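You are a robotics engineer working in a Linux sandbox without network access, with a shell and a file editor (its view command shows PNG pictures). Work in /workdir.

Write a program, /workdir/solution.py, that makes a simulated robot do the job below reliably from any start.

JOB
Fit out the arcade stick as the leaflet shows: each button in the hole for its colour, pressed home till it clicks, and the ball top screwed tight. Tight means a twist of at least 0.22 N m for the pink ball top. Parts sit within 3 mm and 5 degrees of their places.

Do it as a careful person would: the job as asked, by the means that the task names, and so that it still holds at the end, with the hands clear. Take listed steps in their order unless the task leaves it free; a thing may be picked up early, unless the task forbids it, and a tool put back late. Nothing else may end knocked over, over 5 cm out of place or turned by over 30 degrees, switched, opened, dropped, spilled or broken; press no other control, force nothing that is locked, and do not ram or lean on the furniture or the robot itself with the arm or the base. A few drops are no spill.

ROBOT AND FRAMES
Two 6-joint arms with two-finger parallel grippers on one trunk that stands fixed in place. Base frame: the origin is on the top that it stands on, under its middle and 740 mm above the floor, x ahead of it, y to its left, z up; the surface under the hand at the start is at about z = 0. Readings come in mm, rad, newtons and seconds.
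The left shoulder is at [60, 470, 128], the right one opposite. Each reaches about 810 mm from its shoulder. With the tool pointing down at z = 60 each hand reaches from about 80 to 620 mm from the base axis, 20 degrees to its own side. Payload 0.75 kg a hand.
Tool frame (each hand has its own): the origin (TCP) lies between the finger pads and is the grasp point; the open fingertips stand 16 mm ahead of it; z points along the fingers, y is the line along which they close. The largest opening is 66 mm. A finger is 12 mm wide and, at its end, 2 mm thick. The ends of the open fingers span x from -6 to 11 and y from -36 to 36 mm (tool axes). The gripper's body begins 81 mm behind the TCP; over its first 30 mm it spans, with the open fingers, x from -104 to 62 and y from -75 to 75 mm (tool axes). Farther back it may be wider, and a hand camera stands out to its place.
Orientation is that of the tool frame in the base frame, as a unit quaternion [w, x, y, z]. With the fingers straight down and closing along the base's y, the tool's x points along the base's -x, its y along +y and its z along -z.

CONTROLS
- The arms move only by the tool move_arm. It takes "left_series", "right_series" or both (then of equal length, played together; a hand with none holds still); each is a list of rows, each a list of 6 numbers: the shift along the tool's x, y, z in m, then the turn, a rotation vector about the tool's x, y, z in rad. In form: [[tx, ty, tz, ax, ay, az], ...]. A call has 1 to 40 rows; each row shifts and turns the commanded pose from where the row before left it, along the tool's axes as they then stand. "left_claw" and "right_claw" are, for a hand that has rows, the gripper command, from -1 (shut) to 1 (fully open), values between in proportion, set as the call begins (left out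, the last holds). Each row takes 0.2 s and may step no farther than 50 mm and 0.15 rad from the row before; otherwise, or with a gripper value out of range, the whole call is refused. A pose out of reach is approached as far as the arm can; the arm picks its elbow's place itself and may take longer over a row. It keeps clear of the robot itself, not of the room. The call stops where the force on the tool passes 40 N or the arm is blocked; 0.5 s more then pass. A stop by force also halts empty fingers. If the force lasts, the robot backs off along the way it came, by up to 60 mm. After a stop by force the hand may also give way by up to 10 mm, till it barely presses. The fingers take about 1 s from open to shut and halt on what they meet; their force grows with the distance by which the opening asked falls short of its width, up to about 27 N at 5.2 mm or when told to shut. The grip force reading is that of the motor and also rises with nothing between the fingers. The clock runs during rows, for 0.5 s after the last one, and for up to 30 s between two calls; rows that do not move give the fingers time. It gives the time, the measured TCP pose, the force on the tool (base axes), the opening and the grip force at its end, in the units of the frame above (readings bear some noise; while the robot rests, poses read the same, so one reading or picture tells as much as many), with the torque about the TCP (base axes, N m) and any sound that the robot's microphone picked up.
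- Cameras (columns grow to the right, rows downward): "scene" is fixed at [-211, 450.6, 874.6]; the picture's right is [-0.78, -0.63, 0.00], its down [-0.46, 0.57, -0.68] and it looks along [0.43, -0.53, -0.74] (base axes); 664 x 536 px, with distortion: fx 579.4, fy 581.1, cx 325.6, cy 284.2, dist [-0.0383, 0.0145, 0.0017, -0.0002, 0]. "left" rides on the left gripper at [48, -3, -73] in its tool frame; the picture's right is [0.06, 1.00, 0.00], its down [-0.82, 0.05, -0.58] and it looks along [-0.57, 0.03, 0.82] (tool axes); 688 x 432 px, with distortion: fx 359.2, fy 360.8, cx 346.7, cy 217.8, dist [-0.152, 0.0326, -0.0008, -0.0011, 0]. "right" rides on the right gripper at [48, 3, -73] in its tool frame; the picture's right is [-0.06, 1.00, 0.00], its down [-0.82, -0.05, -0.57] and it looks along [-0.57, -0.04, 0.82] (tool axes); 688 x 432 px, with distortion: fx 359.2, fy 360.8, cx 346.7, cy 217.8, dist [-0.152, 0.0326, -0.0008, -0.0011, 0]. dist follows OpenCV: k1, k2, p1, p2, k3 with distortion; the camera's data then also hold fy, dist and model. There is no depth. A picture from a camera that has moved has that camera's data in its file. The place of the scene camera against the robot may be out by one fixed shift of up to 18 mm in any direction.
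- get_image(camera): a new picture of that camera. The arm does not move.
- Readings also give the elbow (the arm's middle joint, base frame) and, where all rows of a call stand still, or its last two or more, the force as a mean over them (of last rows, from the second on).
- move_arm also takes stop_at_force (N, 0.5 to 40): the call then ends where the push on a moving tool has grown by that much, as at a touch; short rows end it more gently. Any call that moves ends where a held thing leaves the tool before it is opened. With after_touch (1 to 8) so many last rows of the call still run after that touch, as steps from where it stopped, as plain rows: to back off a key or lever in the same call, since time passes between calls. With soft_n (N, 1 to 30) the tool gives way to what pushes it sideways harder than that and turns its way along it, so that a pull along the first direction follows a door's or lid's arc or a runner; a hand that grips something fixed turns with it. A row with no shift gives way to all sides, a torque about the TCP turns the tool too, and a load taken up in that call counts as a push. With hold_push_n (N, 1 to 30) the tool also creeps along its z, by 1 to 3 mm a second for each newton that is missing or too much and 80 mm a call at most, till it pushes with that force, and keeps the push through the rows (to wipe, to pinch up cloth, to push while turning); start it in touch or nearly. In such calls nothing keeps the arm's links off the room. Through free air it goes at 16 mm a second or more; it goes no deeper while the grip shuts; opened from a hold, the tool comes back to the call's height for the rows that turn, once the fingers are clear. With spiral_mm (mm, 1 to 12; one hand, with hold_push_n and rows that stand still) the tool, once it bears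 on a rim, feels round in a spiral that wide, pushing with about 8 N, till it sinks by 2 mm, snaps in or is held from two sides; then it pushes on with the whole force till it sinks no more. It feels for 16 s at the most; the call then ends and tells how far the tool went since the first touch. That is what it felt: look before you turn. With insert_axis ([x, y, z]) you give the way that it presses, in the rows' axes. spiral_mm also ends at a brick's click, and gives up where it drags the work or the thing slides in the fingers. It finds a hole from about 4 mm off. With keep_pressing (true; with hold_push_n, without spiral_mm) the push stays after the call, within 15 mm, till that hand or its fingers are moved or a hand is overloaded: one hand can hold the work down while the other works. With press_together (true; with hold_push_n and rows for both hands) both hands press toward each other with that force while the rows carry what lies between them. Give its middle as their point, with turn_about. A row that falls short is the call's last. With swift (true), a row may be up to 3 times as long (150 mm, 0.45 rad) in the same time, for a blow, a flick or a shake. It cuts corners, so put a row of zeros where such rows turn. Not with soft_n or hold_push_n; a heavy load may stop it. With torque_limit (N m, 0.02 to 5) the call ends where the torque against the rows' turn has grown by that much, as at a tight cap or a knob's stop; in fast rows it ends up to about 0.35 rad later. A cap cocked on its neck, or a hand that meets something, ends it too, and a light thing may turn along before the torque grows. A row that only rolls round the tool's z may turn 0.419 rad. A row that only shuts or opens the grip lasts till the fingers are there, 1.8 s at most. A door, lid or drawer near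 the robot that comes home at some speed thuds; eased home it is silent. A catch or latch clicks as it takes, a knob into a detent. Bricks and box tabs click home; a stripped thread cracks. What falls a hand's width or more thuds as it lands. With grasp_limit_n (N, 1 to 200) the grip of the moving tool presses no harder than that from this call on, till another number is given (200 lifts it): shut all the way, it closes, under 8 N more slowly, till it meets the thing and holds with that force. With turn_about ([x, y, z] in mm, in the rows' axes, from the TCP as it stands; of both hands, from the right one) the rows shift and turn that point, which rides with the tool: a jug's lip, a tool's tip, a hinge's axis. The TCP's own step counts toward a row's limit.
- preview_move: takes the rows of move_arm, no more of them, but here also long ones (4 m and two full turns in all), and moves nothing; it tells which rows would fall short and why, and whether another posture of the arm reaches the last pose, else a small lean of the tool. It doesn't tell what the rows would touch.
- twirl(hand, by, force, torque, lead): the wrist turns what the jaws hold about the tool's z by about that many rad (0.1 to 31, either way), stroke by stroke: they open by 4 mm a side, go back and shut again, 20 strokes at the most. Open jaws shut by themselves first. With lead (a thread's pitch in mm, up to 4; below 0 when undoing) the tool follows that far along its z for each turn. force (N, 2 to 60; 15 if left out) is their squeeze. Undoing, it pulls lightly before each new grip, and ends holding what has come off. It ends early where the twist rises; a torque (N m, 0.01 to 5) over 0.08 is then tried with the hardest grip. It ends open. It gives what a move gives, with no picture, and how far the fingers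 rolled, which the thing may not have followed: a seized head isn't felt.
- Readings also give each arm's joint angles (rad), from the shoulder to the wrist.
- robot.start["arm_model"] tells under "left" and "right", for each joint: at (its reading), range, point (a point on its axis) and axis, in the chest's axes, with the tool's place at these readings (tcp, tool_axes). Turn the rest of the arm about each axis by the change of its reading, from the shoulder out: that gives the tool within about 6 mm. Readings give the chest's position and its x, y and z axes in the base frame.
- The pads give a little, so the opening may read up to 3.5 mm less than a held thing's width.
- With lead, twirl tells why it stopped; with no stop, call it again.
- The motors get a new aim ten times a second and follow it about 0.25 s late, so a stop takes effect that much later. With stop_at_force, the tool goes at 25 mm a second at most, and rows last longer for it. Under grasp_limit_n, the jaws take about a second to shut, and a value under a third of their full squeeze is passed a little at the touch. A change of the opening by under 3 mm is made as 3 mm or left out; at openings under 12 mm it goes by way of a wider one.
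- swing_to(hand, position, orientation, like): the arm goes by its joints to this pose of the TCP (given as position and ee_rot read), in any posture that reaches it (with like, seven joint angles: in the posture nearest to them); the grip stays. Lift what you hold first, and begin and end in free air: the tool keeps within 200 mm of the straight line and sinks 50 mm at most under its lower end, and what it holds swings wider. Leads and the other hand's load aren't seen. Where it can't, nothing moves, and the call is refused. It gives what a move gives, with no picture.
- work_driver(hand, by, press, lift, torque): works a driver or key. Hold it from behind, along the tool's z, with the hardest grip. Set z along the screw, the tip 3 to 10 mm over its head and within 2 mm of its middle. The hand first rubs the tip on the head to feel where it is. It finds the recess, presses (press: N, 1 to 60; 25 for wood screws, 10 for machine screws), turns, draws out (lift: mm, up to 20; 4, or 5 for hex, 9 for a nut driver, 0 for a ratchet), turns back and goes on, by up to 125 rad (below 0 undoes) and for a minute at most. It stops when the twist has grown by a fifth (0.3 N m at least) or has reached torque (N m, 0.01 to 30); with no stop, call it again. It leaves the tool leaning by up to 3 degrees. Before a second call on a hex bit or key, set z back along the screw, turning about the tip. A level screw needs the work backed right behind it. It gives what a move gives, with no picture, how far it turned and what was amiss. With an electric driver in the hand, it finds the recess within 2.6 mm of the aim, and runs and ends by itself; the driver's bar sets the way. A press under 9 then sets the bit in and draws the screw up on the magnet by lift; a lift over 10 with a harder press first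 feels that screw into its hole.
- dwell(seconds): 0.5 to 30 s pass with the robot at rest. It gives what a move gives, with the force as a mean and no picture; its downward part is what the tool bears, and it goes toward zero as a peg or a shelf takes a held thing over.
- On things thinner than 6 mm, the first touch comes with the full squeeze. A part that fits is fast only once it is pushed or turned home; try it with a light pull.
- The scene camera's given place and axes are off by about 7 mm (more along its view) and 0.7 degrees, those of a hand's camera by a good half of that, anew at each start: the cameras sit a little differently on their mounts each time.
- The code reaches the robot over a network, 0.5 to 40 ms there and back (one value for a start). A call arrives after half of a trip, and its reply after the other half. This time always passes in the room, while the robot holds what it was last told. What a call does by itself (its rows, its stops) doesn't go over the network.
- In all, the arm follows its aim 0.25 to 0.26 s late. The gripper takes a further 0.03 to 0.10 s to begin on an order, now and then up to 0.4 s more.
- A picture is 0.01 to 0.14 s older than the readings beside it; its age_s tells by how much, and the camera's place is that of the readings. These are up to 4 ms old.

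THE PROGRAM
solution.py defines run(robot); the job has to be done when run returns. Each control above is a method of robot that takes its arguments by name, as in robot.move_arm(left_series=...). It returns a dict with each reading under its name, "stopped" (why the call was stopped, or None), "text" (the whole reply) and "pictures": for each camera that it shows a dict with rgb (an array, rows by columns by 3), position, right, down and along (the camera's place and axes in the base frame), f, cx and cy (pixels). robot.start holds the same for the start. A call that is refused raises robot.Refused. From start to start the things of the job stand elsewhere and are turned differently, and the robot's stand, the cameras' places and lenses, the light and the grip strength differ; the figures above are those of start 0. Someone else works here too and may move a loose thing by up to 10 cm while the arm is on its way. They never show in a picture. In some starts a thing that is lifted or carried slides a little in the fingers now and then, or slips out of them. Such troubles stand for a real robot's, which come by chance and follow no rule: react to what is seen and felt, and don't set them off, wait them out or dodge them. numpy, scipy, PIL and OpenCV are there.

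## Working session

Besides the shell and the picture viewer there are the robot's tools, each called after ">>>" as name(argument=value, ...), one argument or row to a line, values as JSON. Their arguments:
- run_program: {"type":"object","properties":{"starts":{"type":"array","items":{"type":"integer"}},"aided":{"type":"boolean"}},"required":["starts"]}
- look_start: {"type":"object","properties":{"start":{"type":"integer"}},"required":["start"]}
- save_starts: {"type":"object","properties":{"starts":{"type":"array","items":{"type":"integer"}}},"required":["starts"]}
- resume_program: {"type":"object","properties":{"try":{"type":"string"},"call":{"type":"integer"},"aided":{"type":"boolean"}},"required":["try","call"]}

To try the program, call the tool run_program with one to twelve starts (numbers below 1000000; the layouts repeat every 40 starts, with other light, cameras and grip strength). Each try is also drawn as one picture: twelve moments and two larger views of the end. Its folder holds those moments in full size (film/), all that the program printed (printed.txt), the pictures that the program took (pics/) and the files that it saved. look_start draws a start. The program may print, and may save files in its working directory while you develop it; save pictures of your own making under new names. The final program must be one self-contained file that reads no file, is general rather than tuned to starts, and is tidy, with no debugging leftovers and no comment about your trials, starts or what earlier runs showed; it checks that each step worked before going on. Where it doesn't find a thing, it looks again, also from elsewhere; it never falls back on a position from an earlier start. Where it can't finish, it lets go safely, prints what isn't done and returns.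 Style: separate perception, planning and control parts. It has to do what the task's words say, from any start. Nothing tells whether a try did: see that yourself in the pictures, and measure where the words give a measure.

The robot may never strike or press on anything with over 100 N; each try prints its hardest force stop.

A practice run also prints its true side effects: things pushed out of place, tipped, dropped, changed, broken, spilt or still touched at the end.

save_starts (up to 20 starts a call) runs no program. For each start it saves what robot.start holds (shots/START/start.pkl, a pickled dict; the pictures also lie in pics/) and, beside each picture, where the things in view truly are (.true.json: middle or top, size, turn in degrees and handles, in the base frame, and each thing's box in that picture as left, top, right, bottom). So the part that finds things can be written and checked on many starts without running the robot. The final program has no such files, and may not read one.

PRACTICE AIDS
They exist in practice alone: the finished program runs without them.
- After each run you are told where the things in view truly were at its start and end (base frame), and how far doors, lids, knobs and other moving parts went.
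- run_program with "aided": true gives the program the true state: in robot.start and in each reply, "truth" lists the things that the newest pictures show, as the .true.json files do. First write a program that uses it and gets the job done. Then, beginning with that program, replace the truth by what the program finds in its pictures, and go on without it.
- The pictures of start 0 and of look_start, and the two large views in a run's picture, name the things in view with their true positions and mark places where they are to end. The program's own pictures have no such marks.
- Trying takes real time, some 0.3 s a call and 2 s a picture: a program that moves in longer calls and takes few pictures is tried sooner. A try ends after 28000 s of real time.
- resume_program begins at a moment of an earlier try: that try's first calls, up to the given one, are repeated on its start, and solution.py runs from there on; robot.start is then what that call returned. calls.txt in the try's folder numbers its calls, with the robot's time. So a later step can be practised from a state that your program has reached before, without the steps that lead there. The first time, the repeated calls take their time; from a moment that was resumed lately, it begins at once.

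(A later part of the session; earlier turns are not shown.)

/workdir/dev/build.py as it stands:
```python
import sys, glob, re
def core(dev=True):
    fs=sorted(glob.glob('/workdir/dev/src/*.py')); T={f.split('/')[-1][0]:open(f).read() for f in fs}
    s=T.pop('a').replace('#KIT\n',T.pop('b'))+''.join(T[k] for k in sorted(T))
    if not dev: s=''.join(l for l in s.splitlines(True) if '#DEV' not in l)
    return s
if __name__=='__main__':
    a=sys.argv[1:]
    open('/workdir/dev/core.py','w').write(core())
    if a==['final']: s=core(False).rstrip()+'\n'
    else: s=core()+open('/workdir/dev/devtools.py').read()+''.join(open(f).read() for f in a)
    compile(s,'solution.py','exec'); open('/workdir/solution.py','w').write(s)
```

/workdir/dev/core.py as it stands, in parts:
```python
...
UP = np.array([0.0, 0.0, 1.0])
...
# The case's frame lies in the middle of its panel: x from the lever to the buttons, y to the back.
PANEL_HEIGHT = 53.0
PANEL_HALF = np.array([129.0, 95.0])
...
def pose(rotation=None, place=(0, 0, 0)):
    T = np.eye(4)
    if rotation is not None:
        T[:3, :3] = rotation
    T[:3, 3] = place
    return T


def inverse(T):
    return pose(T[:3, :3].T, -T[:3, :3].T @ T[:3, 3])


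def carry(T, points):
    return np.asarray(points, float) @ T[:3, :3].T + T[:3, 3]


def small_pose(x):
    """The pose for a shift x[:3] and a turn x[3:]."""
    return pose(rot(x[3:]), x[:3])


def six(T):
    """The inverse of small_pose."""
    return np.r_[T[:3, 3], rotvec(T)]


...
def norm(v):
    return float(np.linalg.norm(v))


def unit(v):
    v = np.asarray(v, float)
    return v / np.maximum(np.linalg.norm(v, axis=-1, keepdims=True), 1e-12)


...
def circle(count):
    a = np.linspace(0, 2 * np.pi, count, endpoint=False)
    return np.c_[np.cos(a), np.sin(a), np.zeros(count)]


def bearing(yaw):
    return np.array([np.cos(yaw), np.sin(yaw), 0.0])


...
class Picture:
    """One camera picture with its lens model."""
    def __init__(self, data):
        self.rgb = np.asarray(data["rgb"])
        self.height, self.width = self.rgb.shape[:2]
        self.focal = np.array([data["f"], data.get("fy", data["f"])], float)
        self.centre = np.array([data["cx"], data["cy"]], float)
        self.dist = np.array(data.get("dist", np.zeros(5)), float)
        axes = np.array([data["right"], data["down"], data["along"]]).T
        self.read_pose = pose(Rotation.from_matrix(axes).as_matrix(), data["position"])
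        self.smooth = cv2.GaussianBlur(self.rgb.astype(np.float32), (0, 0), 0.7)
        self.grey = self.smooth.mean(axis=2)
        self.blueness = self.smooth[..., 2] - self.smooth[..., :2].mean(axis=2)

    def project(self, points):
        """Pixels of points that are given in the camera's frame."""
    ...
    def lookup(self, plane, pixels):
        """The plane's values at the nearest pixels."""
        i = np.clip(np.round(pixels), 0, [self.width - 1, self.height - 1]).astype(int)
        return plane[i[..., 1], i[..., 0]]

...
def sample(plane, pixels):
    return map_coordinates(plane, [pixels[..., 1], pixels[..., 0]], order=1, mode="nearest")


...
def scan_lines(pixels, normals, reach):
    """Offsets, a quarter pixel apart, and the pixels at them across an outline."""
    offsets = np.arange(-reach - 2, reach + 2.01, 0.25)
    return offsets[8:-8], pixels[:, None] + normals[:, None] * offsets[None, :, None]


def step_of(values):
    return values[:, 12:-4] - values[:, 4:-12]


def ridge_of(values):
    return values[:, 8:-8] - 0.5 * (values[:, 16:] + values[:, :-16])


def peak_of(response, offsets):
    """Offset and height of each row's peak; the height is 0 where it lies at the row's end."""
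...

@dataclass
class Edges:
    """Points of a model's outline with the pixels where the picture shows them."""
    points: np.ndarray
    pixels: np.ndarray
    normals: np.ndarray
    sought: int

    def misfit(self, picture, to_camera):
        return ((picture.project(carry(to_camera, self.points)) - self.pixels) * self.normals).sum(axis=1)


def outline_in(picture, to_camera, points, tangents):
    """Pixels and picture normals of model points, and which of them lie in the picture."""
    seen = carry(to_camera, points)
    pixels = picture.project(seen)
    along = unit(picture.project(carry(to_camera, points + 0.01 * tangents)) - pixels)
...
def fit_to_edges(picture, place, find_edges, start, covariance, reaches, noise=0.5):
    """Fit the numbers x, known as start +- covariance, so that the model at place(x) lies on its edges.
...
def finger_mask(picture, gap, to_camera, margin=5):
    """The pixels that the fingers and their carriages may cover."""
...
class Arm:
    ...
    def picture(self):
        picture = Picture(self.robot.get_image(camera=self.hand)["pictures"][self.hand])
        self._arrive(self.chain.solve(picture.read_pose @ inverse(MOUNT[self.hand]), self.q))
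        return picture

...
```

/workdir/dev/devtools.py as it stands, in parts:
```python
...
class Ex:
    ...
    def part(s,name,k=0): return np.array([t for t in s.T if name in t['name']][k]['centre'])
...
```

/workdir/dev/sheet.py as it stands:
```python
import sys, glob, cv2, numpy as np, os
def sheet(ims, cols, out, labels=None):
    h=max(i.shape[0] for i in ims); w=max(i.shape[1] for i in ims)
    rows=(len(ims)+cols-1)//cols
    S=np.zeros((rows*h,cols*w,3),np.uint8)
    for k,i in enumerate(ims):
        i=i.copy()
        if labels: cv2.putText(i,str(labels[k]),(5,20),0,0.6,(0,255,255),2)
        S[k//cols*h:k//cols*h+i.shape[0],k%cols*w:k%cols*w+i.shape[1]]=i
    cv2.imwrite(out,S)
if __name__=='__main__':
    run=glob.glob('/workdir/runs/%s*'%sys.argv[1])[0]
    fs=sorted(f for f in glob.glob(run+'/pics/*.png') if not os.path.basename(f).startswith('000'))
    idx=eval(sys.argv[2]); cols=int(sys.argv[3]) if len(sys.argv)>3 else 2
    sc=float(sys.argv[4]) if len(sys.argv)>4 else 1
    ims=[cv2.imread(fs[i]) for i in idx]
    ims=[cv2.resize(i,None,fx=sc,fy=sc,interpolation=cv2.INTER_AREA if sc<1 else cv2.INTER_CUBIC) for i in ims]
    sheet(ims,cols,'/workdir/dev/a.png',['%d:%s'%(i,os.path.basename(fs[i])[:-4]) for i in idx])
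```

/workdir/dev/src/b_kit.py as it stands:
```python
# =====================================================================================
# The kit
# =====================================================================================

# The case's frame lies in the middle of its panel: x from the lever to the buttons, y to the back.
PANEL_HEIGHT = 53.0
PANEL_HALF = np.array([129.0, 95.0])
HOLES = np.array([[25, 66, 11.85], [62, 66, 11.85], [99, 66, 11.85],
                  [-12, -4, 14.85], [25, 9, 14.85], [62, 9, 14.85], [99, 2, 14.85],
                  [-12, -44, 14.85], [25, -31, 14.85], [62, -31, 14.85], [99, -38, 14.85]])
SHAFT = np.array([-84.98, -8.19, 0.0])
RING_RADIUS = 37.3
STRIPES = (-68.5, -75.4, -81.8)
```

View /workdir/dev/a.png

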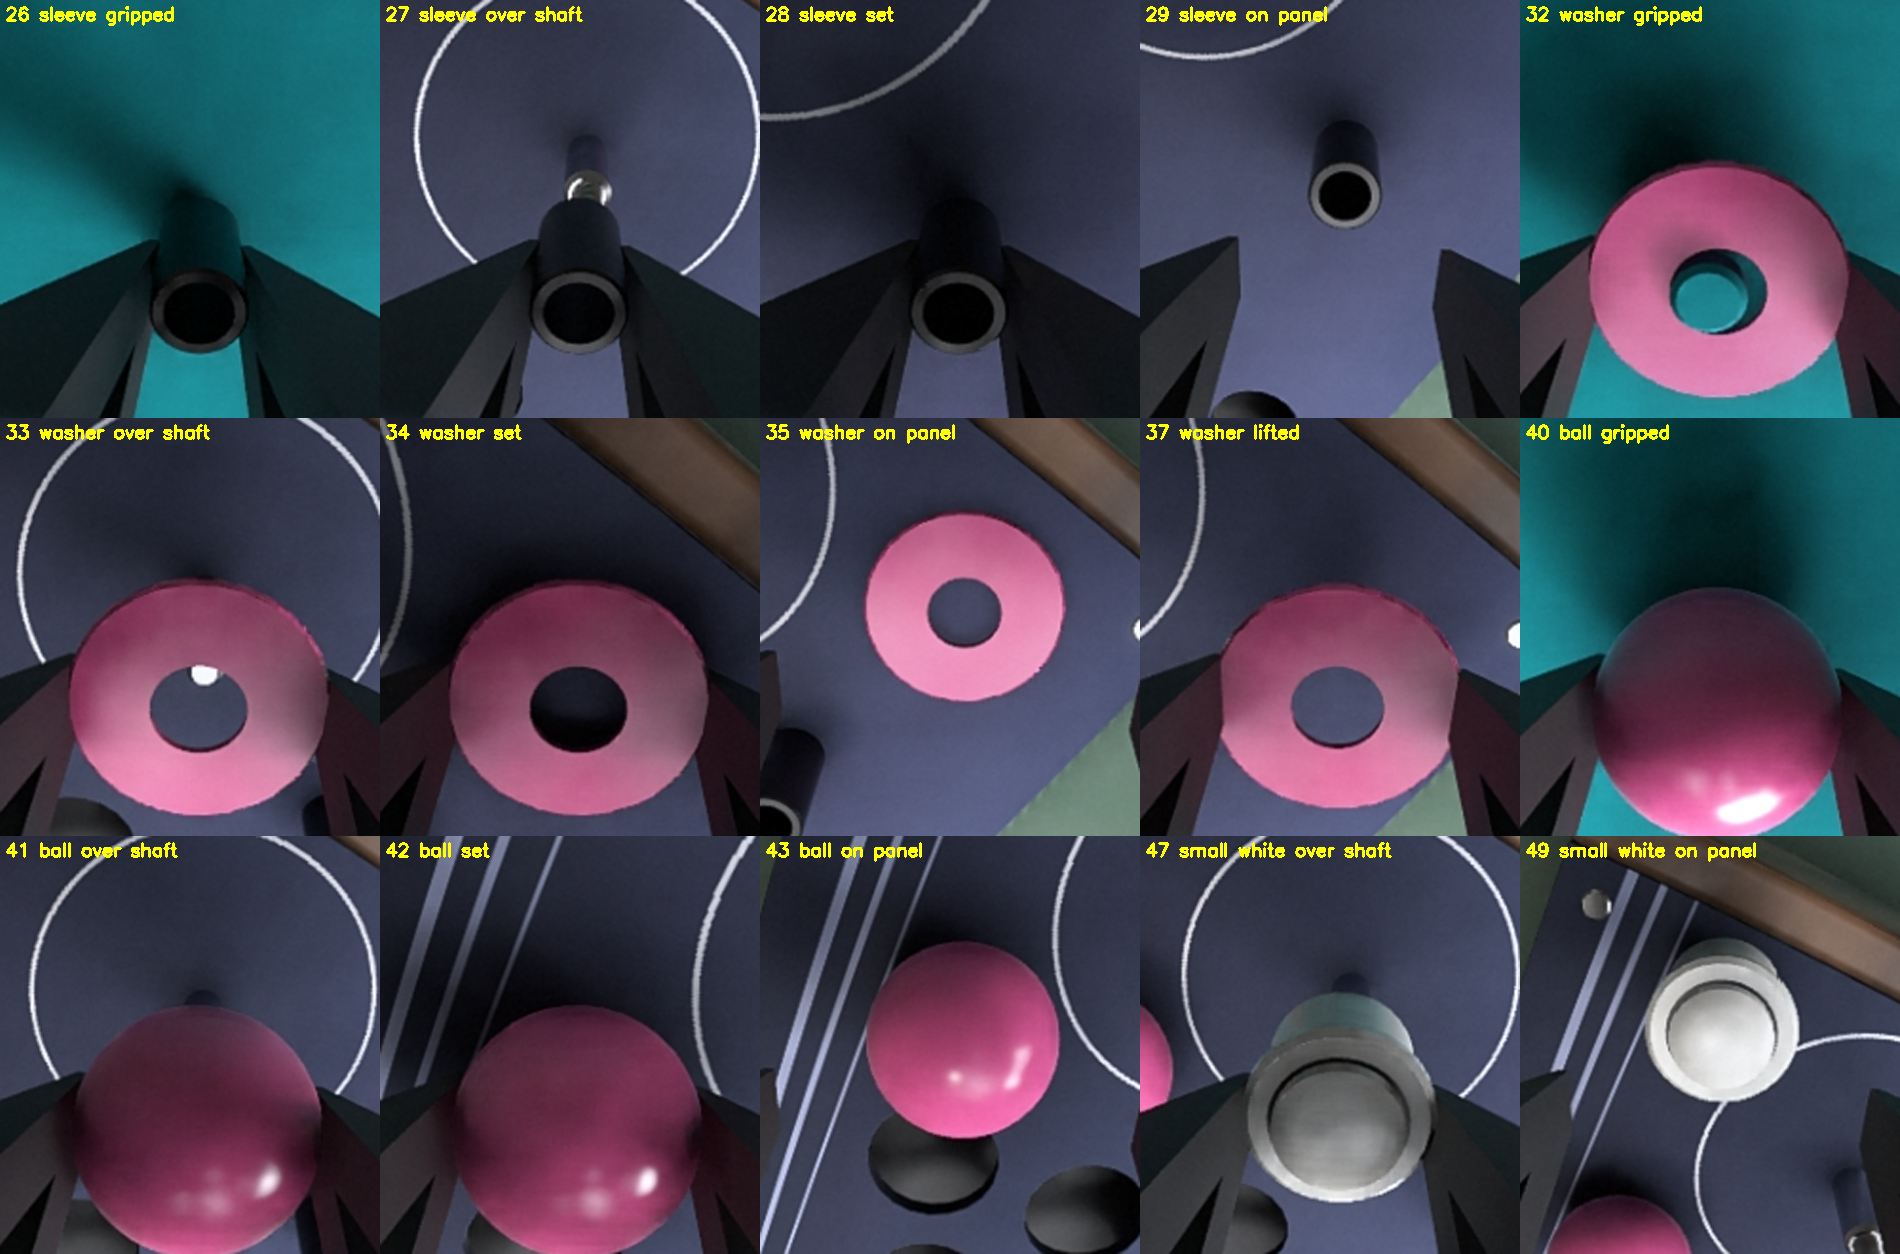

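```bash
cd /workdir; cat > dev/src/d_parts.py <<'E'
# ---- the parts ----------------------------------------------------------------------


def contour(shape, eye):
    """The outline and marks of a shape as seen from eye, in the shape's frame.

    Returns points, their tangents, a direction that leads outwards at each, and which are grooves.
    """
    profile, ring = shape.profile, circle(56)
    face = unit(np.diff(profile, axis=0) @ [[0, -1], [1, 0]])
    lift = face[:, 1] * (eye[2] - profile[:-1, 1]) - face[:, 0] * profile[:-1, 0]
    facing = np.outer(face[:, 0], ring @ eye) + lift[:, None] > 0
    rows = []
    for k in range(1, len(profile) - 1):
        at = ring[facing[k - 1] != facing[k]]
        if face[k - 1, 0] * face[k, 1] > face[k - 1, 1] * face[k, 0]:
            out = face[k - 1] + face[k]
            rows += [(profile[k, 0] * a + profile[k, 1] * UP, np.cross(a, UP), out[0] * a + out[1] * UP, 0) for a in at]
    for k in np.flatnonzero(np.abs(lift) < face[:, 0] * norm(eye[:2])):
        spread, side = np.arccos(-lift[k] / (face[k, 0] * norm(eye[:2]))), profile[k + 1] - profile[k]
        count = int(norm(side) / 2.5)
        for a in (bearing(np.arctan2(eye[1], eye[0]) + way * spread) for way in (-1, 1)):
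            for radius, height in profile[k] + (np.arange(count)[:, None] + 0.5) / max(count, 1) * side:
                rows.append((radius * a + height * UP, unit(side[0] * a + side[1] * UP), a, 0))
    for radius, height, groove in shape.marks:
        rows += [(radius * a + height * UP, np.cross(a, UP), -a, groove) for a in ring[::2]]
    points, tangents, outwards, groove = (np.array(column) for column in zip(*rows))
    reach = np.arange(1.0, 45.0)
    ray = points[:, None] + unit(eye - points)[:, None] * reach[:, None]
    width = np.interp(ray[..., 2], profile[:, 1] + 1e-6 * np.arange(len(profile)), profile[:, 0], 0, 0)
    clear = (np.hypot(ray[..., 0], ray[..., 1]) > width - 0.25).all(axis=1)
    return points[clear], tangents[clear], outwards[clear], groove[clear] > 0


def part_edges(picture, shape, hidden, to_camera, reach, above=-1.0):
    """The shape's edges in the picture, of its points that lie higher than above."""
    points, tangents, _, groove = contour(shape, inverse(to_camera)[:3, 3])
    pixels, normals, inside = outline_in(picture, to_camera, points, tangents)
    inside &= ~picture.lookup(hidden, pixels) & (points[:, 2] > above)
    offsets, lines = scan_lines(pixels, normals, reach)
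    tones = np.array([sample(picture.tone[..., k], lines) for k in range(3)])
    steps = np.array([step_of(tone) for tone in tones])
    shade = steps.mean(axis=0)
    change = np.sqrt(shade ** 2 + 3 * ((steps - shade) ** 2).mean(axis=0))
    response = np.where(groove[:, None], -ridge_of(tones.mean(axis=0)), change)
    offset, height = peak_of(response * (1 - 0.35 * (offsets / reach) ** 2), offsets)
    ok = inside & (height > 0.22)
    return Edges(points[ok], (pixels + offset[:, None] * normals)[ok], normals[ok], int(inside.sum()))


E
python3 - <<'E'
import re
s=open('/workdir/dev/src/c_vision.py').read()
s=s.replace("""        self.grey = self.smooth.mean(axis=2)
""","""        self.grey = self.smooth.mean(axis=2)
        self.tone = np.sqrt(self.smooth + 4)
""")
open('/workdir/dev/src/c_vision.py','w').write(s)
s=open('/workdir/dev/src/b_kit.py').read()
s=s.replace("PANEL_HEIGHT = 53.0","PANEL_HEIGHT = 54.0")
s+='''

@dataclass
class Shape:
    """A turned part. Its frame lies in the middle of its foot, with z along its axis."""
    profile: np.ndarray  # radius and height, from the foot's middle round to the top's middle
    marks: tuple = ()  # radius and height of circles on top, and whether each is a dark groove

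    @property
    def radius(self):
        return self.profile[:, 0].max()

    @property
    def height(self):
        return self.profile[-1, 1]
'''
open('/workdir/dev/src/b_kit.py','w').write(s)
E
python3 dev/build.py; cat > dev/viz.py <<'E'
import sys,pickle,glob; sys.path.insert(0,'/workdir/dev')
from core import *
from sheet import sheet
np.set_printoptions(precision=2,suppress=True,linewidth=190)
def load(run):
    P=pickle.load(open(glob.glob('/workdir/runs/%s*/log.pkl'%run)[0],'rb'))[0]
    for p in P:
        p['pic']=Picture(dict(rgb=p['rgb'],f=p['f'][0],fy=p['f'][1],cx=p['c'][0],cy=p['c'][1],dist=p['dist'],right=[1,0,0],down=[0,1,0],along=[0,0,1],position=[0,0,0])); p['cam']=p['tool']@p['mount']
    return P
def crop(pic,px,marks,size=480,gamma=1.0,pad=12):
    c=(px.max(0)+px.min(0))/2; half=(px.max(0)-px.min(0)).max()/2+pad; s=size/2/half
    M=np.array([[s,0,size/2-s*c[0]],[0,s,size/2-s*c[1]]]); im=cv2.warpAffine(pic.rgb[...,::-1].copy(),M,(size,size),flags=cv2.INTER_CUBIC)
    im=(255*(im/255.)**gamma).astype(np.uint8)
    for pts,col in marks:
        for q in pts: cv2.circle(im,tuple(((M[:,:2]@q+M[:,2])*16).round().astype(int).tolist()),22,col,-1,cv2.LINE_AA,4)
    return im
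def overlay(pic,shape,T,hidden=None,reach=2,**k):
    px=pic.project(carry(T,contour(shape,inverse(T)[:3,3])[0])); m=[(px,(0,255,255))]
    if hidden is not None: m.append((part_edges(pic,shape,hidden,T,reach).pixels,(255,0,255)))
    return crop(pic,px,m,**k)
E
cat > dev/dims.py <<'E'
from viz import *
P=load('013')
def button(body,zf,fl,zt,ch,gr,pl,zp,top):
    dome=[(pl*np.cos(a),zp+(top-zp)*np.sin(a)) for a in np.radians([0,25,50,70])]
    return Shape(np.array([(0,0),(body,0),(body,zf),(fl,zf),(fl,zt-ch),(fl-ch,zt),(pl,zt)]+dome+[(0,top)]),((gr,zt,1),))
def fit(p,shape,place,spread=(3,3,3,.005,.005),reaches=(10,7,4,3,2,2),hid=None):
    pic=p['pic']; hid=finger_mask(pic,p['gap'],inverse(p['mount']),2) if hid is None else hid; base=inverse(p['cam'])@pose(None,place)
    f=lambda x: base@small_pose(np.r_[x,0])
    x,cov,ag,so=fit_to_edges(pic,f,lambda T,r:part_edges(pic,shape,hid,T,r),np.zeros(5),np.diag(spread)**2,reaches)
    return f(x),x,ag,so,hid
sleeve=Shape(np.array([(0,0),(6.5,0),(6.5,25),(0,25.)]),((4.8,25,0),))
washer=Shape(np.array([(0,0),(19,0),(19,2),(0,2.)]),((7,2,0),))
a=np.linspace(np.arcsin(-15.5/17.5),np.pi/2,14); ball=Shape(np.vstack([(0,0),np.c_[17.5*np.cos(a),15.5+17.5*np.sin(a)]]))
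shaft=Shape(np.array([(0,0),(4.5,0),(4.5,24),(3,25),(3,34),(2.3,35),(0,35.)]))
if __name__=='__main__':
    ims=[]
    big=button(14.6,20,16.5,23,.8,12.4,12,25,28); small=button(11.6,20,13.5,23,.8,9.7,9.3,25,28)
    for idx,shape,pl in (((6,7,8),big,(300,-280,5)),((21,22,23),small,(204,197,5)),((12,14),sleeve,(303,179,5)),((15,17),washer,(316,253,17)),((18,20),ball,(329,327,5))):
        for i in idx:
            T,x,ag,so,hid=fit(P[i],shape,np.array(pl)-[0,0,1]); print(i,x,ag,so); ims.append(overlay(P[i]['pic'],shape,T,hid,gamma=0.8))
    sheet(ims,4,'/workdir/dev/a.png')
E
cd dev; python3 dims.py
```

```text
6 [-1.17 -0.51 -1.04 -0.01  0.01] 124 130
7 [-1.17 -0.5  -0.92 -0.01  0.01] 103 139
8 [ 1.98 -0.85 -2.9  -0.01  0.01] 96 126
21 [-1.42 -0.5   0.31  0.   -0.  ] 128 135
22 [-0.9  -0.87 -0.36  0.01  0.01] 126 139
23 [ 3.32 -0.52  0.38  0.01  0.  ] 105 132
12 [-1.69 -0.34 -3.06  0.01  0.01] 104 104
14 [3.23 0.88 0.33 0.   0.01] 100 104
15 [-2.   -0.12 -0.38  0.    0.  ] 84 84
17 [3.32 2.12 0.38 0.01 0.01] 78 84
18 [-2.68 -0.1   1.44  0.    0.  ] 64 64
20 [-1.5   3.51  1.65 -0.   -0.  ] 69 76
```

View /workdir/dev/a.png

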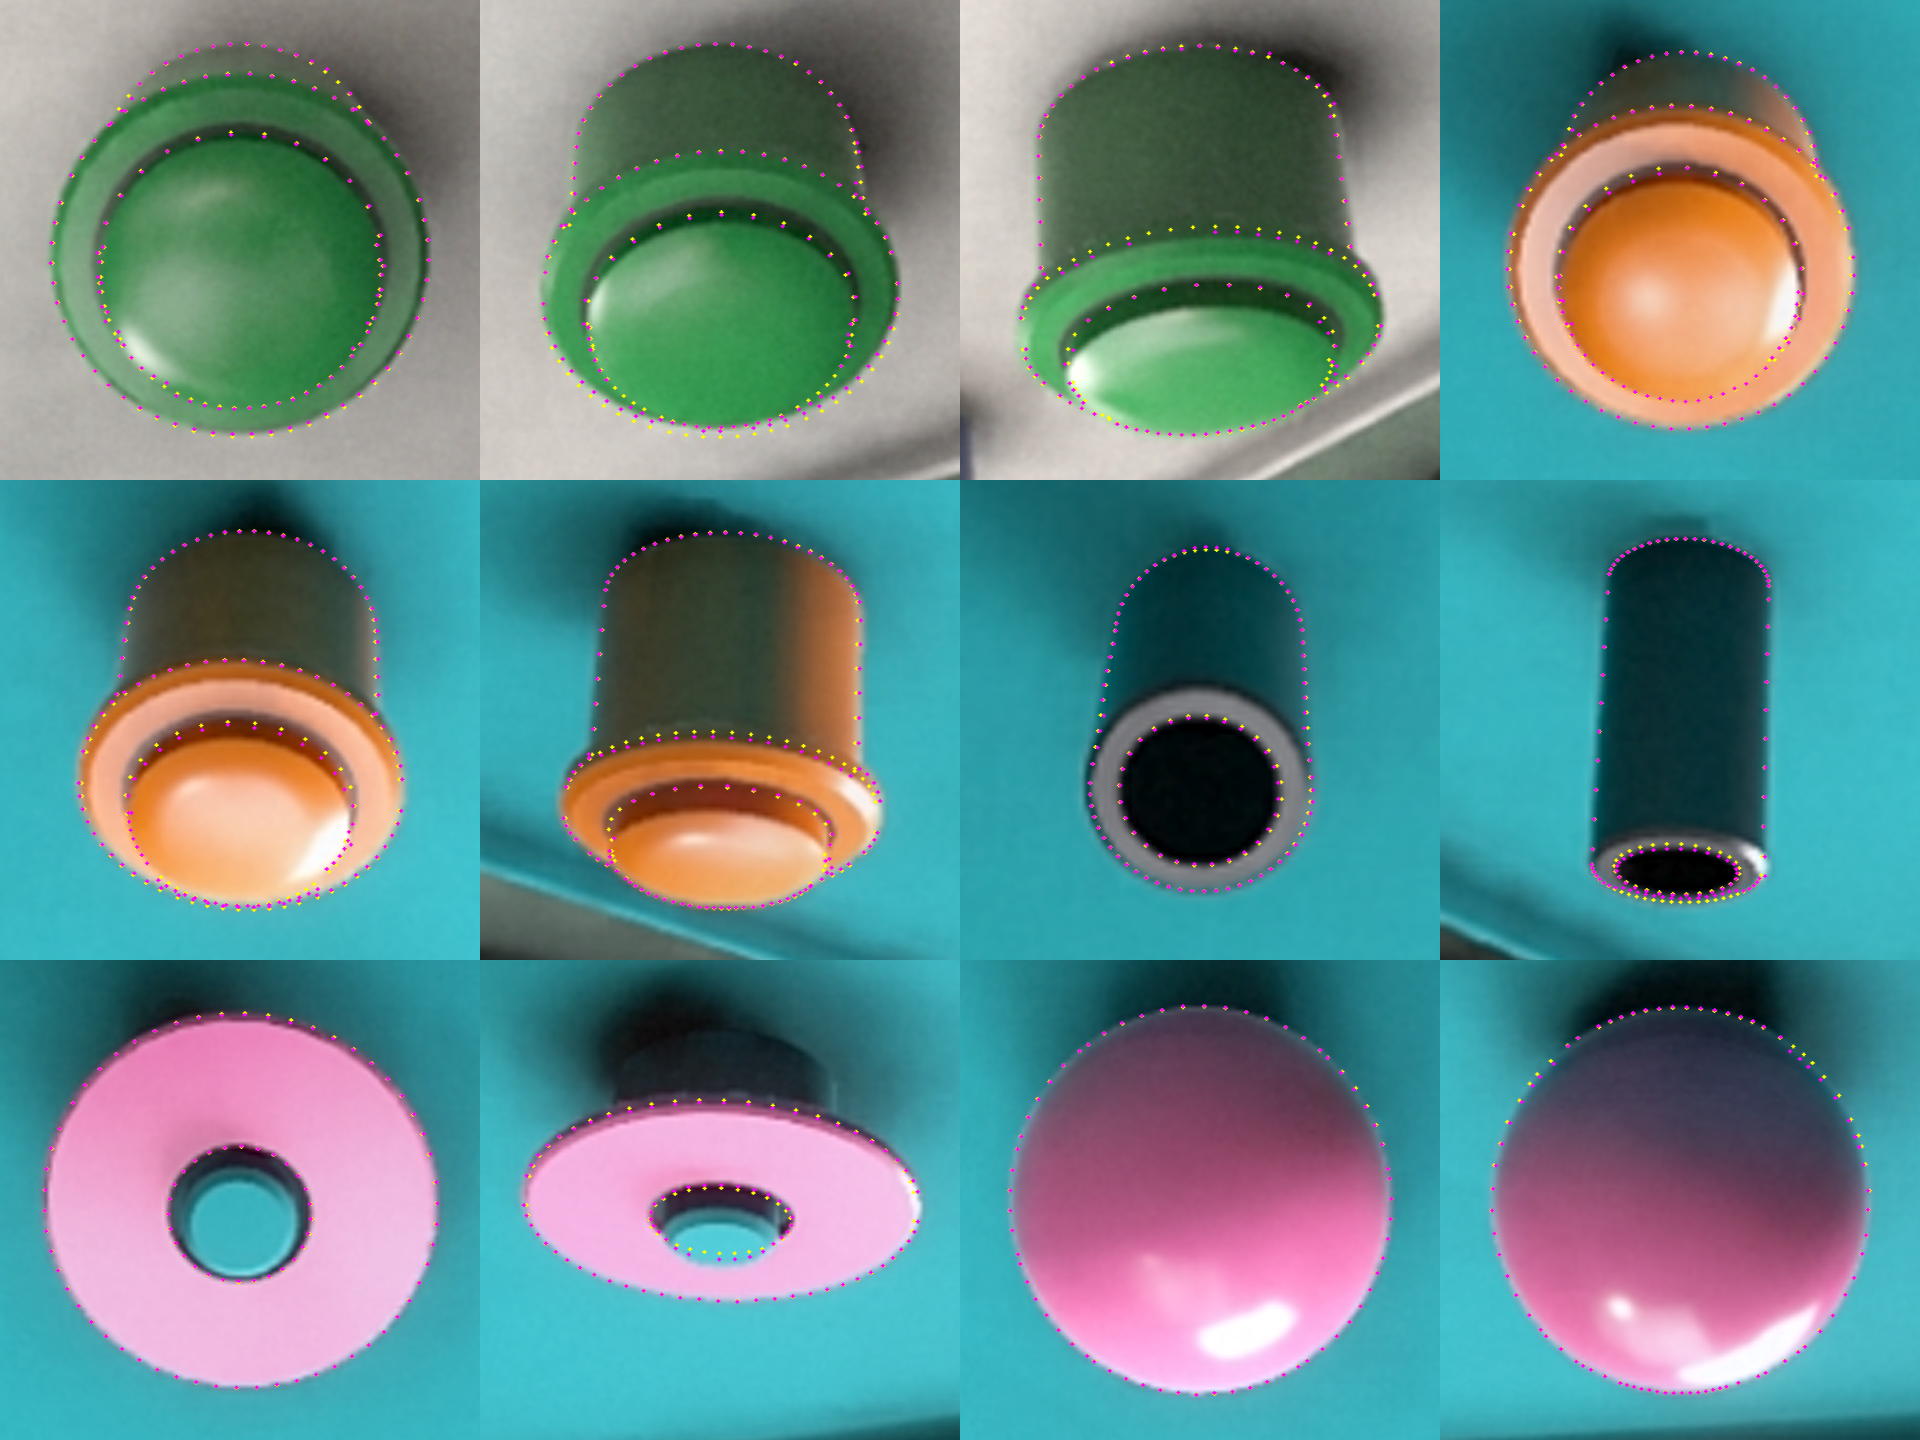

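```bash
cd /workdir/dev; python3 - <<'E'
s=open('src/d_parts.py').read()
s=s.replace("""    Returns points, their tangents, a direction that leads outwards at each, and which are grooves.
""","""    Returns points, their tangents, and which of them lie on marks.
""")
s=s.replace("""        at = ring[facing[k - 1] != facing[k]]
        if face[k - 1, 0] * face[k, 1] > face[k - 1, 1] * face[k, 0]:
            out = face[k - 1] + face[k]
            rows += [(profile[k, 0] * a + profile[k, 1] * UP, np.cross(a, UP), out[0] * a + out[1] * UP, 0) for a in at]
""","""        if face[k - 1, 0] * face[k, 1] > face[k - 1, 1] * face[k, 0]:
            rows += [(profile[k, 0] * a + profile[k, 1] * UP, [a[1], -a[0], 0], False)
                     for a in ring[facing[k - 1] != facing[k]]]
""")
s=s.replace("unit(side[0] * a + side[1] * UP), a, 0))","unit(side[0] * a + side[1] * UP), False))")
s=s.replace("""    for radius, height, groove in shape.marks:
        rows += [(radius * a + height * UP, np.cross(a, UP), -a, groove) for a in ring[::2]]
    points, tangents, outwards, groove = (""","""    for radius, height in shape.marks:
        rows += [(radius * a + height * UP, [a[1], -a[0], 0], True) for a in ring[::2]]
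    points, tangents, marked = (""")
s=s.replace("return points[clear], tangents[clear], outwards[clear], groove[clear] > 0","return points[clear], tangents[clear], marked[clear]")
s=s.replace("points, tangents, _, groove = contour","points, tangents, marked = contour")
s=s.replace("""    tones = np.array([sample(picture.tone[..., k], lines) for k in range(3)])
    steps = np.array([step_of(tone) for tone in tones])
""","""    steps = np.array([step_of(sample(picture.tone[..., k], lines)) for k in range(3)])
""")
s=s.replace("np.where(groove[:, None], -ridge_of(tones.mean(axis=0)), change)","np.where(marked[:, None], shade, change)")
open('src/d_parts.py','w').write(s)
s=open('src/b_kit.py').read()
s=s.replace("# radius and height of circles on top, and whether each is a dark groove","# radius and height of circles on top that are dark within")
open('src/b_kit.py','w').write(s)
s=open('dims.py').read()
s=s.replace("((gr,zt,1),)","((gr,zt),)").replace("((4.8,25,0),)","((4.8,25),)").replace("((7,2,0),)","((7,2),)")
open('dims.py','w').write(s)
E
python3 build.py; cat > dims2.py <<'E'
from dims import *
from scipy.optimize import least_squares
from scipy.spatial import cKDTree
Q=load('008')
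def refine(make,x0,views,sig,name):
    x=np.array(x0,float)
    Ts=[fit(p,make(x),pl)[0] for p,pl in views]; T0=[inverse(p['cam'])@pose(None,pl) for p,pl in views]
    for it in range(6):
        sh=make(x); Es=[]
        for (p,_),T in zip(views,Ts):
            hid=finger_mask(p['pic'],p['gap'],inverse(p['mount']),2); e=part_edges(p['pic'],sh,hid,T,2.5)
            r=np.hypot(*e.points[:,:2].T); rz=np.c_[r,e.points[:,2]]; V=np.vstack([sh.profile]+[np.array(sh.marks).reshape(-1,2)])
            # weights on vertices
            W=np.zeros((len(r),len(V)))
            for i,q in enumerate(rz):
                d=np.linalg.norm(V-q,axis=1)
                if d.min()<1e-6: W[i,d.argmin()]=1; continue
                for k in range(len(sh.profile)-1):
                    a,b=V[k],V[k+1]; t=(q-a)@(b-a)/((b-a)@(b-a))
                    if 0<=t<=1 and norm(a+t*(b-a)-q)<1e-6: W[i,k]=1-t; W[i,k+1]=t; break
            Es.append((e,W,e.points[:,:2]/r[:,None]))
        def res(v):
            s=make(v[:len(x)]); V=np.vstack([s.profile]+[np.array(s.marks).reshape(-1,2)]); out=[(v[:len(x)]-x0)/sig*0.3]
            for k,((p,_),T,(e,W,d)) in enumerate(zip(views,Ts,Es)):
                rz=W@V; Tn=T@small_pose(np.r_[v[len(x)+5*k:len(x)+5*k+5],0])
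                out.append(Edges(np.c_[d*rz[:,:1],rz[:,1]],e.pixels,e.normals,0).misfit(p['pic'],Tn)); out.append(six(inverse(T0[k])@Tn)[:5]/[5,5,3,.006,.006]*0.3)
            return np.concatenate(out)
        r=least_squares(res,np.r_[x,np.zeros(5*len(views))],loss='cauchy',f_scale=0.4,x_scale=np.r_[np.ones(len(x)),np.tile([1,1,1,.02,.02],len(views))],max_nfev=15)
        Ts=[T@small_pose(np.r_[r.x[len(x)+5*k:len(x)+5*k+5],0]) for k,T in enumerate(Ts)]; x=r.x[:len(x)]
    print(name,x,'mad',np.median(np.abs(r.fun)).round(3)); 
    for a,b in zip(T0,Ts): print('   ',six(inverse(a)@b)[:3],np.degrees(six(inverse(a)@b)[3:5]))
    return [overlay(p['pic'],make(x),T,finger_mask(p['pic'],p['gap'],inverse(p['mount']),2),gamma=0.8) for (p,_),T in zip(views,Ts)]
ims=[]
ims+=refine(lambda x:button(*x),[14.6,20.5,16.5,23,.8,12.8,12,25,28],[(P[i],(300,-280,4)) for i in (6,7,8)]+[(Q[i],(300,-355,4)) for i in (3,4)]+[(Q[i],(225,-280,4)) for i in (13,14)]+[(Q[24],(225,-430,4))],np.array([.5,1,.001,1,.5,.5,.5,1,1]),'big')[1:5]
ims+=refine(lambda x:button(*x),[11.6,20.5,13.5,23,.8,10,9.3,25,28],[(P[i],(204,197,4)) for i in (21,22,23)]+[(P[i],(218,271,4)) for i in (44,45)],np.array([.5,1,.001,1,.5,.5,.5,1,1]),'small')[1:]
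ims+=refine(lambda x:Shape(np.array([(0,0),(x[0],0),(x[0],x[1]),(0,x[1])]),((x[2],x[1]),)),[6.5,25,4.8],[(P[i],(303,179,4)) for i in (12,13,14,24,25)],np.array([.5,.5,.5]),'sleeve')[:1]
ims+=refine(lambda x:Shape(np.array([(0,0),(x[0],0),(x[0],x[1]),(0,x[1])]),((x[2],x[1]),)),[19,2,7],[(P[i],(316,253,16)) for i in (15,16,30,31)],np.array([.001,.5,.5]),'washer')[:1]
S=carry(P[10]['case'],SHAFT)+[0,0,0]
for p in P[9:12]: ims.append(overlay(p['pic'],shaft,inverse(p['cam'])@p['case']@pose(None,SHAFT),gamma=0.7))
sheet(ims,5,'/workdir/dev/a.png')
E
python3 dims2.py
```

```text
big [14.94 20.42 16.5  22.28  2.26 13.12 12.34 24.2  26.16] mad 0.209
    [-0.8  -0.29 -1.4 ] [-0.36  0.46]
    [-1.16 -0.47 -0.12] [0.01 0.15]
    [ 1.03 -1.33 -1.42] [-0.14  0.11]
    [-1.96 -0.13  0.22] [ 0.04 -0.12]
    [-1.98 -0.18  0.13] [ 0.13 -0.12]
    [-1.06  1.72  0.48] [ 0.34 -0.05]
    [-1.24  1.45  0.93] [ 0.35 -0.2 ]
    [ 1.63 -1.26 -1.29] [-4.5  -7.71]
small [11.59 19.93 13.5  21.38  1.35  9.76  8.96 23.68 26.51] mad 0.163
    [-1.93  0.56  4.49] [ 0.   -0.23]
    [-3.12  0.64  3.92] [-0.11 -0.18]
    [1.36 3.4  3.7 ] [ 0.19 -0.33]
    [ 1.9  -2.34 -1.44] [ 2.48 -2.53]
    [-3.42  0.93  3.97] [ 0.06 -0.22]
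sleeve [ 6.43 24.79  4.6 ] mad 0.099
    [-2.08  0.13 -1.52] [0.39 0.55]
    [-1.2   0.11 -1.67] [0.4  1.16]
    [2.66 1.5  0.54] [2.42 2.38]
    [-2.2   0.21 -0.32] [0.32 0.33]
    [-1.9   0.45  0.43] [0.19 0.14]
washer [19.    0.07  6.97] mad 0.145
    [-2.28  0.14  2.37] [0.35 0.48]
    [-2.65  0.17  2.15] [0.24 0.87]
    [-2.06  0.14  2.63] [0.44 0.78]
    [-2.08  0.21  2.09] [0.08 0.16]
```

View /workdir/dev/a.png

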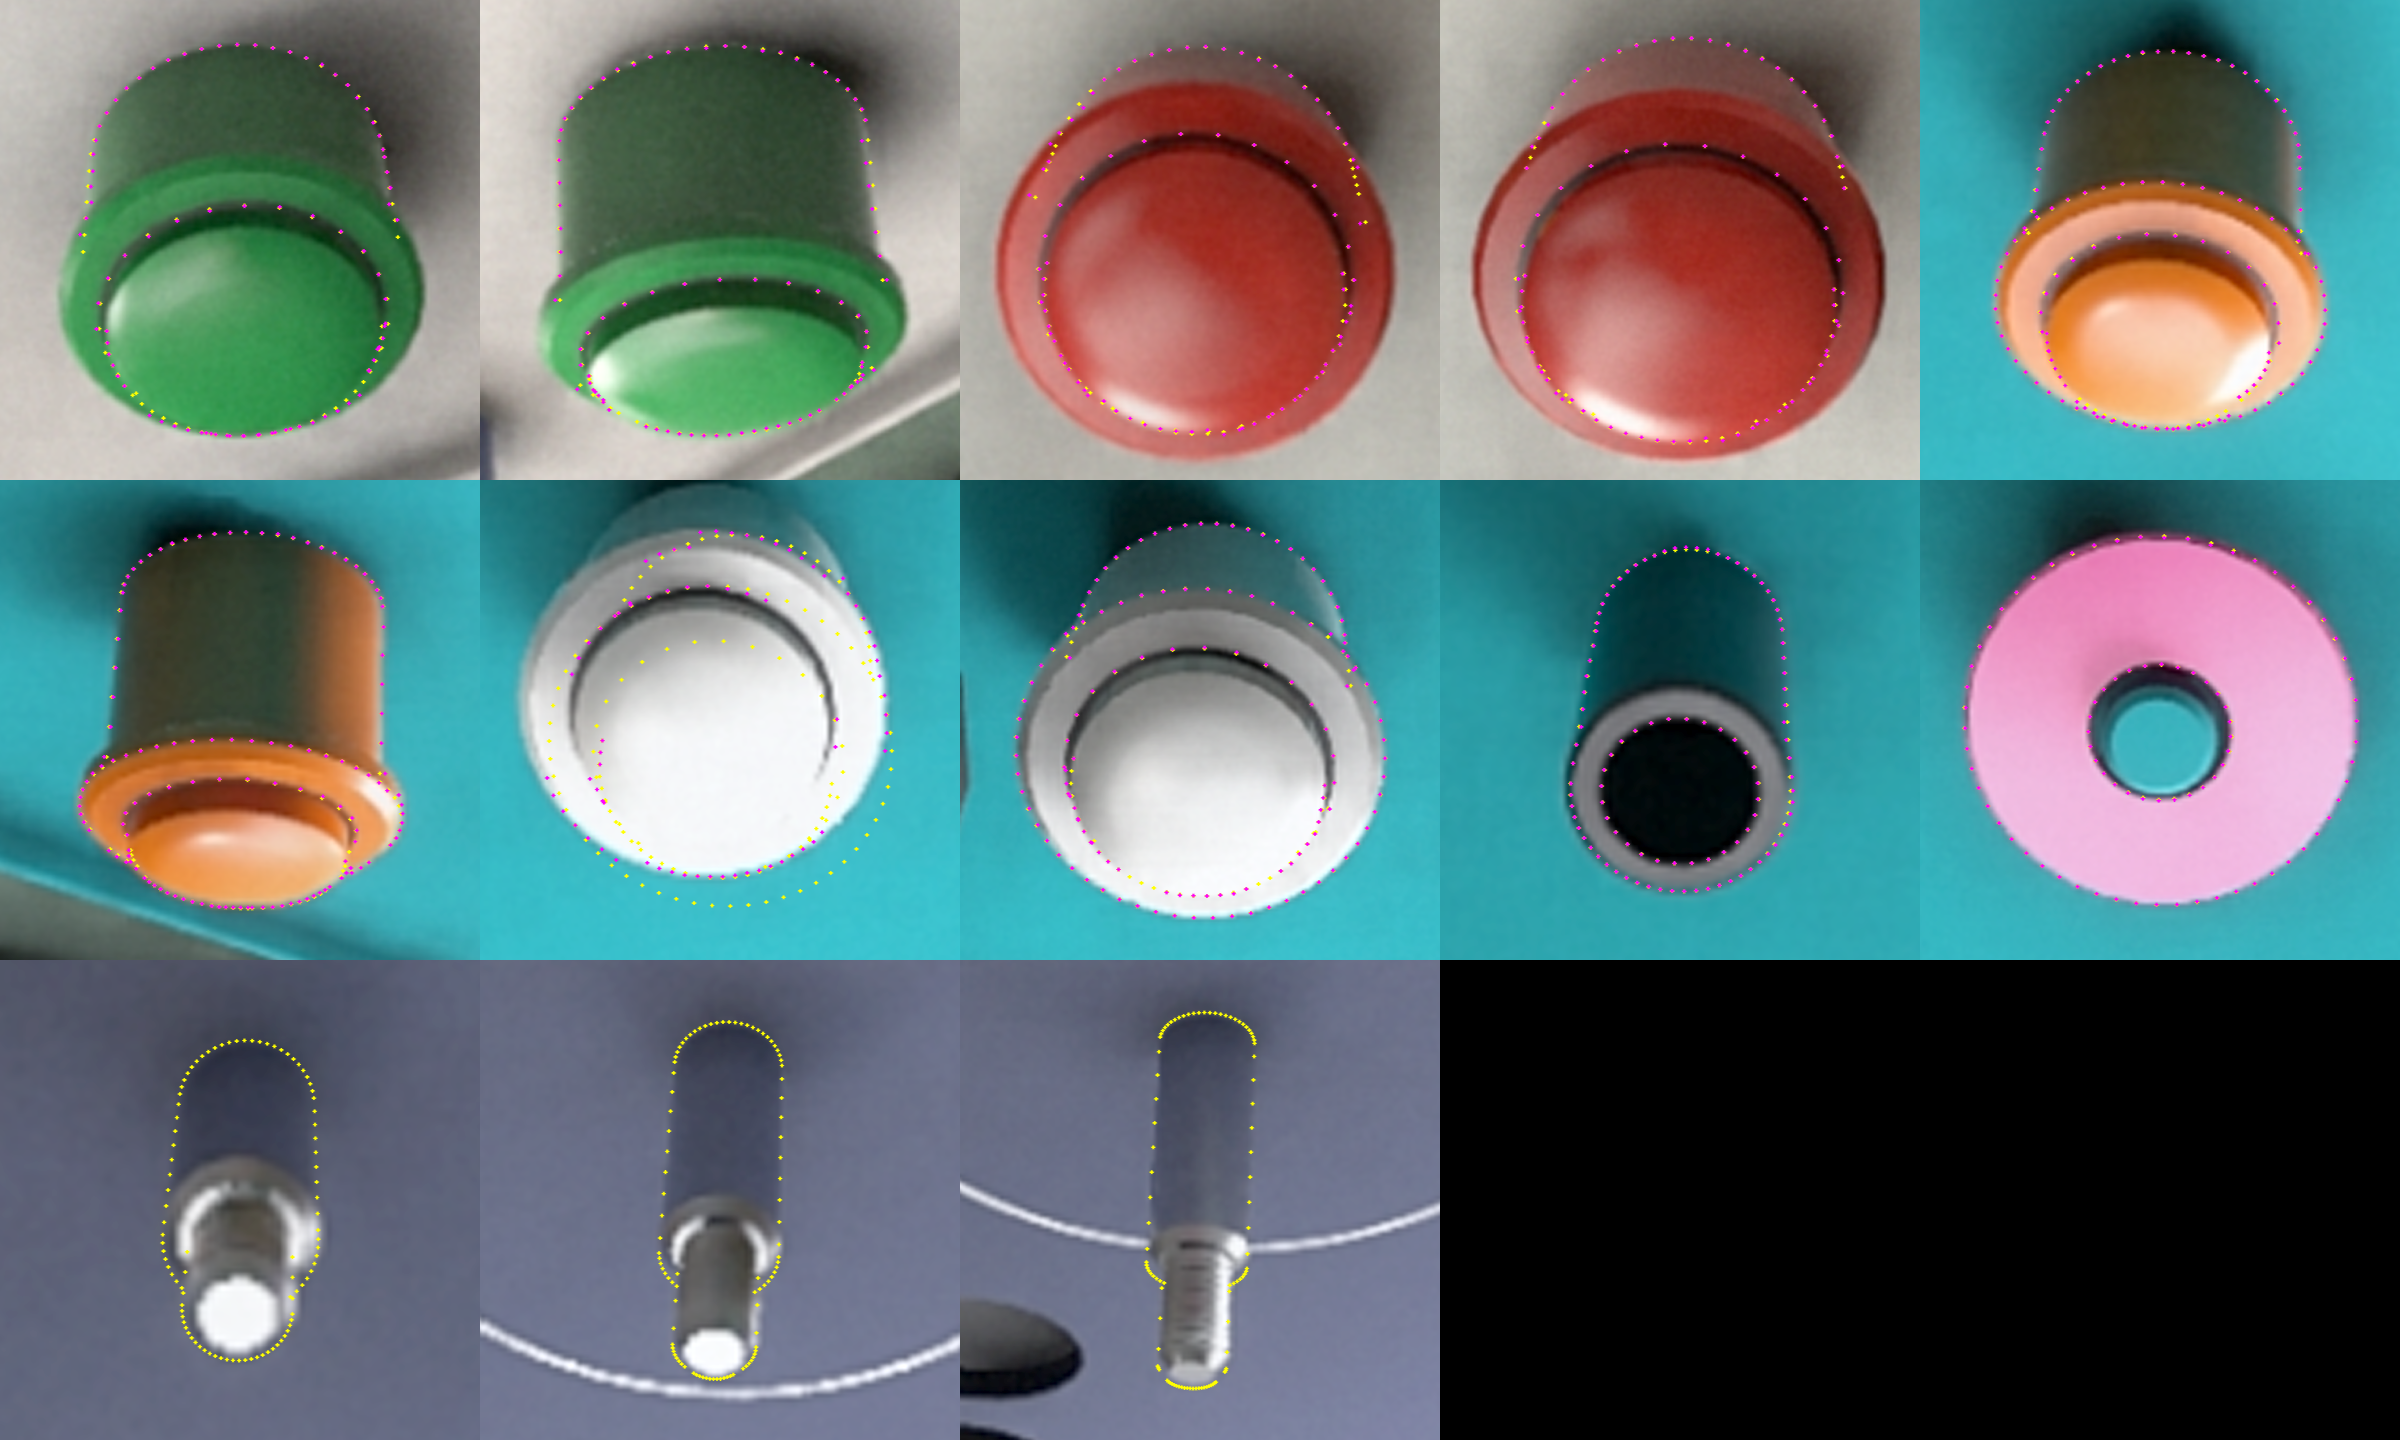

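```bash
cd /workdir/dev; python3 - <<'E'
s=open('src/d_parts.py').read()
s=s.replace("""    clear = (np.hypot(ray[..., 0], ray[..., 1]) > width - 0.25).all(axis=1)
""","""    clear = (np.hypot(ray[..., 0], ray[..., 1]) > width - 0.25).all(axis=1) & (points[:, 2] < shape.dome)
""")
open('src/d_parts.py','w').write(s)
s=open('src/b_kit.py').read()
s=s.replace("that are dark within\n","that are dark within\n    dome: float = np.inf  # above this height its outline does not show clearly\n")
open('src/b_kit.py','w').write(s)
s=open('dims.py').read()
s=s.replace("((gr,zt),))","((gr,zt),),zt+0.3)")
open('dims.py','w').write(s)
s=open('dims2.py').read()
s=s[:s.index('ims=[]\nims+=')]+'''
ims=[]
ims+=refine(lambda x:button(*x),[14.7,20.4,16.5,22.5,.8,13,12.2,24.5,27.5],[(P[i],(300,-280,4)) for i in (6,7,8)]+[(Q[i],(298,-355,4)) for i in (3,4,5)]+[(Q[i],(224,-279,4)) for i in (13,14,15)],np.array([.5,1,.001,1,.01,.5,.01,.01,.01]),'big')[:6]
ims+=refine(lambda x:button(*x),[11.7,20.4,13.5,22.5,.8,10,9.2,24.5,27.5],[(P[i],(202,197,6)) for i in (21,22)]+[(P[23],(206,199,6))]+[(P[i],(215,272,6)) for i in (44,45,46)]+[(P[49],(234,62,54))],np.array([.5,1,.001,1,.01,.5,.01,.01,.01]),'small')[1:]
sheet(ims,4,'/workdir/dev/a.png')
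'''
open('dims2.py','w').write(s)
E
python3 build.py; python3 dims2.py
```

```text
big [14.7  20.03 16.5  21.61  1.49 12.94 12.2  24.5  27.5 ] mad 0.164
    [-1.42 -0.76  1.17] [-0.39  0.53]
    [-1.45 -1.02  0.35] [-0.29  0.68]
    [-0.4  -2.5  -0.24] [-0.81  0.81]
    [-0.61 -0.5   2.51] [-0.4   0.01]
    [-0.64 -0.5   1.88] [-0.15  0.12]
    [-0.06 -1.69  1.94] [0.02 0.07]
    [-0.41  0.24  1.76] [-0.33  0.22]
    [-0.64 -0.02  1.9 ] [-0.21  0.23]
    [ 0.41 -1.63  1.62] [-0.24  0.21]
small [11.63 19.92 13.5  21.29  1.3   9.78  9.2  24.5  27.5 ] mad 0.11
    [0.06 0.55 2.62] [-0.02 -0.16]
    [-1.02  0.56  1.83] [-0.16 -0.29]
    [-0.74  1.52  1.92] [-0.11 -0.34]
    [-0.61 -0.33  2.87] [ 0.05 -0.42]
    [-0.37 -0.15  1.87] [-0.06 -0.26]
    [2.01 2.37 2.13] [ 0.35 -0.55]
    [-1.18  0.59  3.99] [-0.09 -0.08]
```

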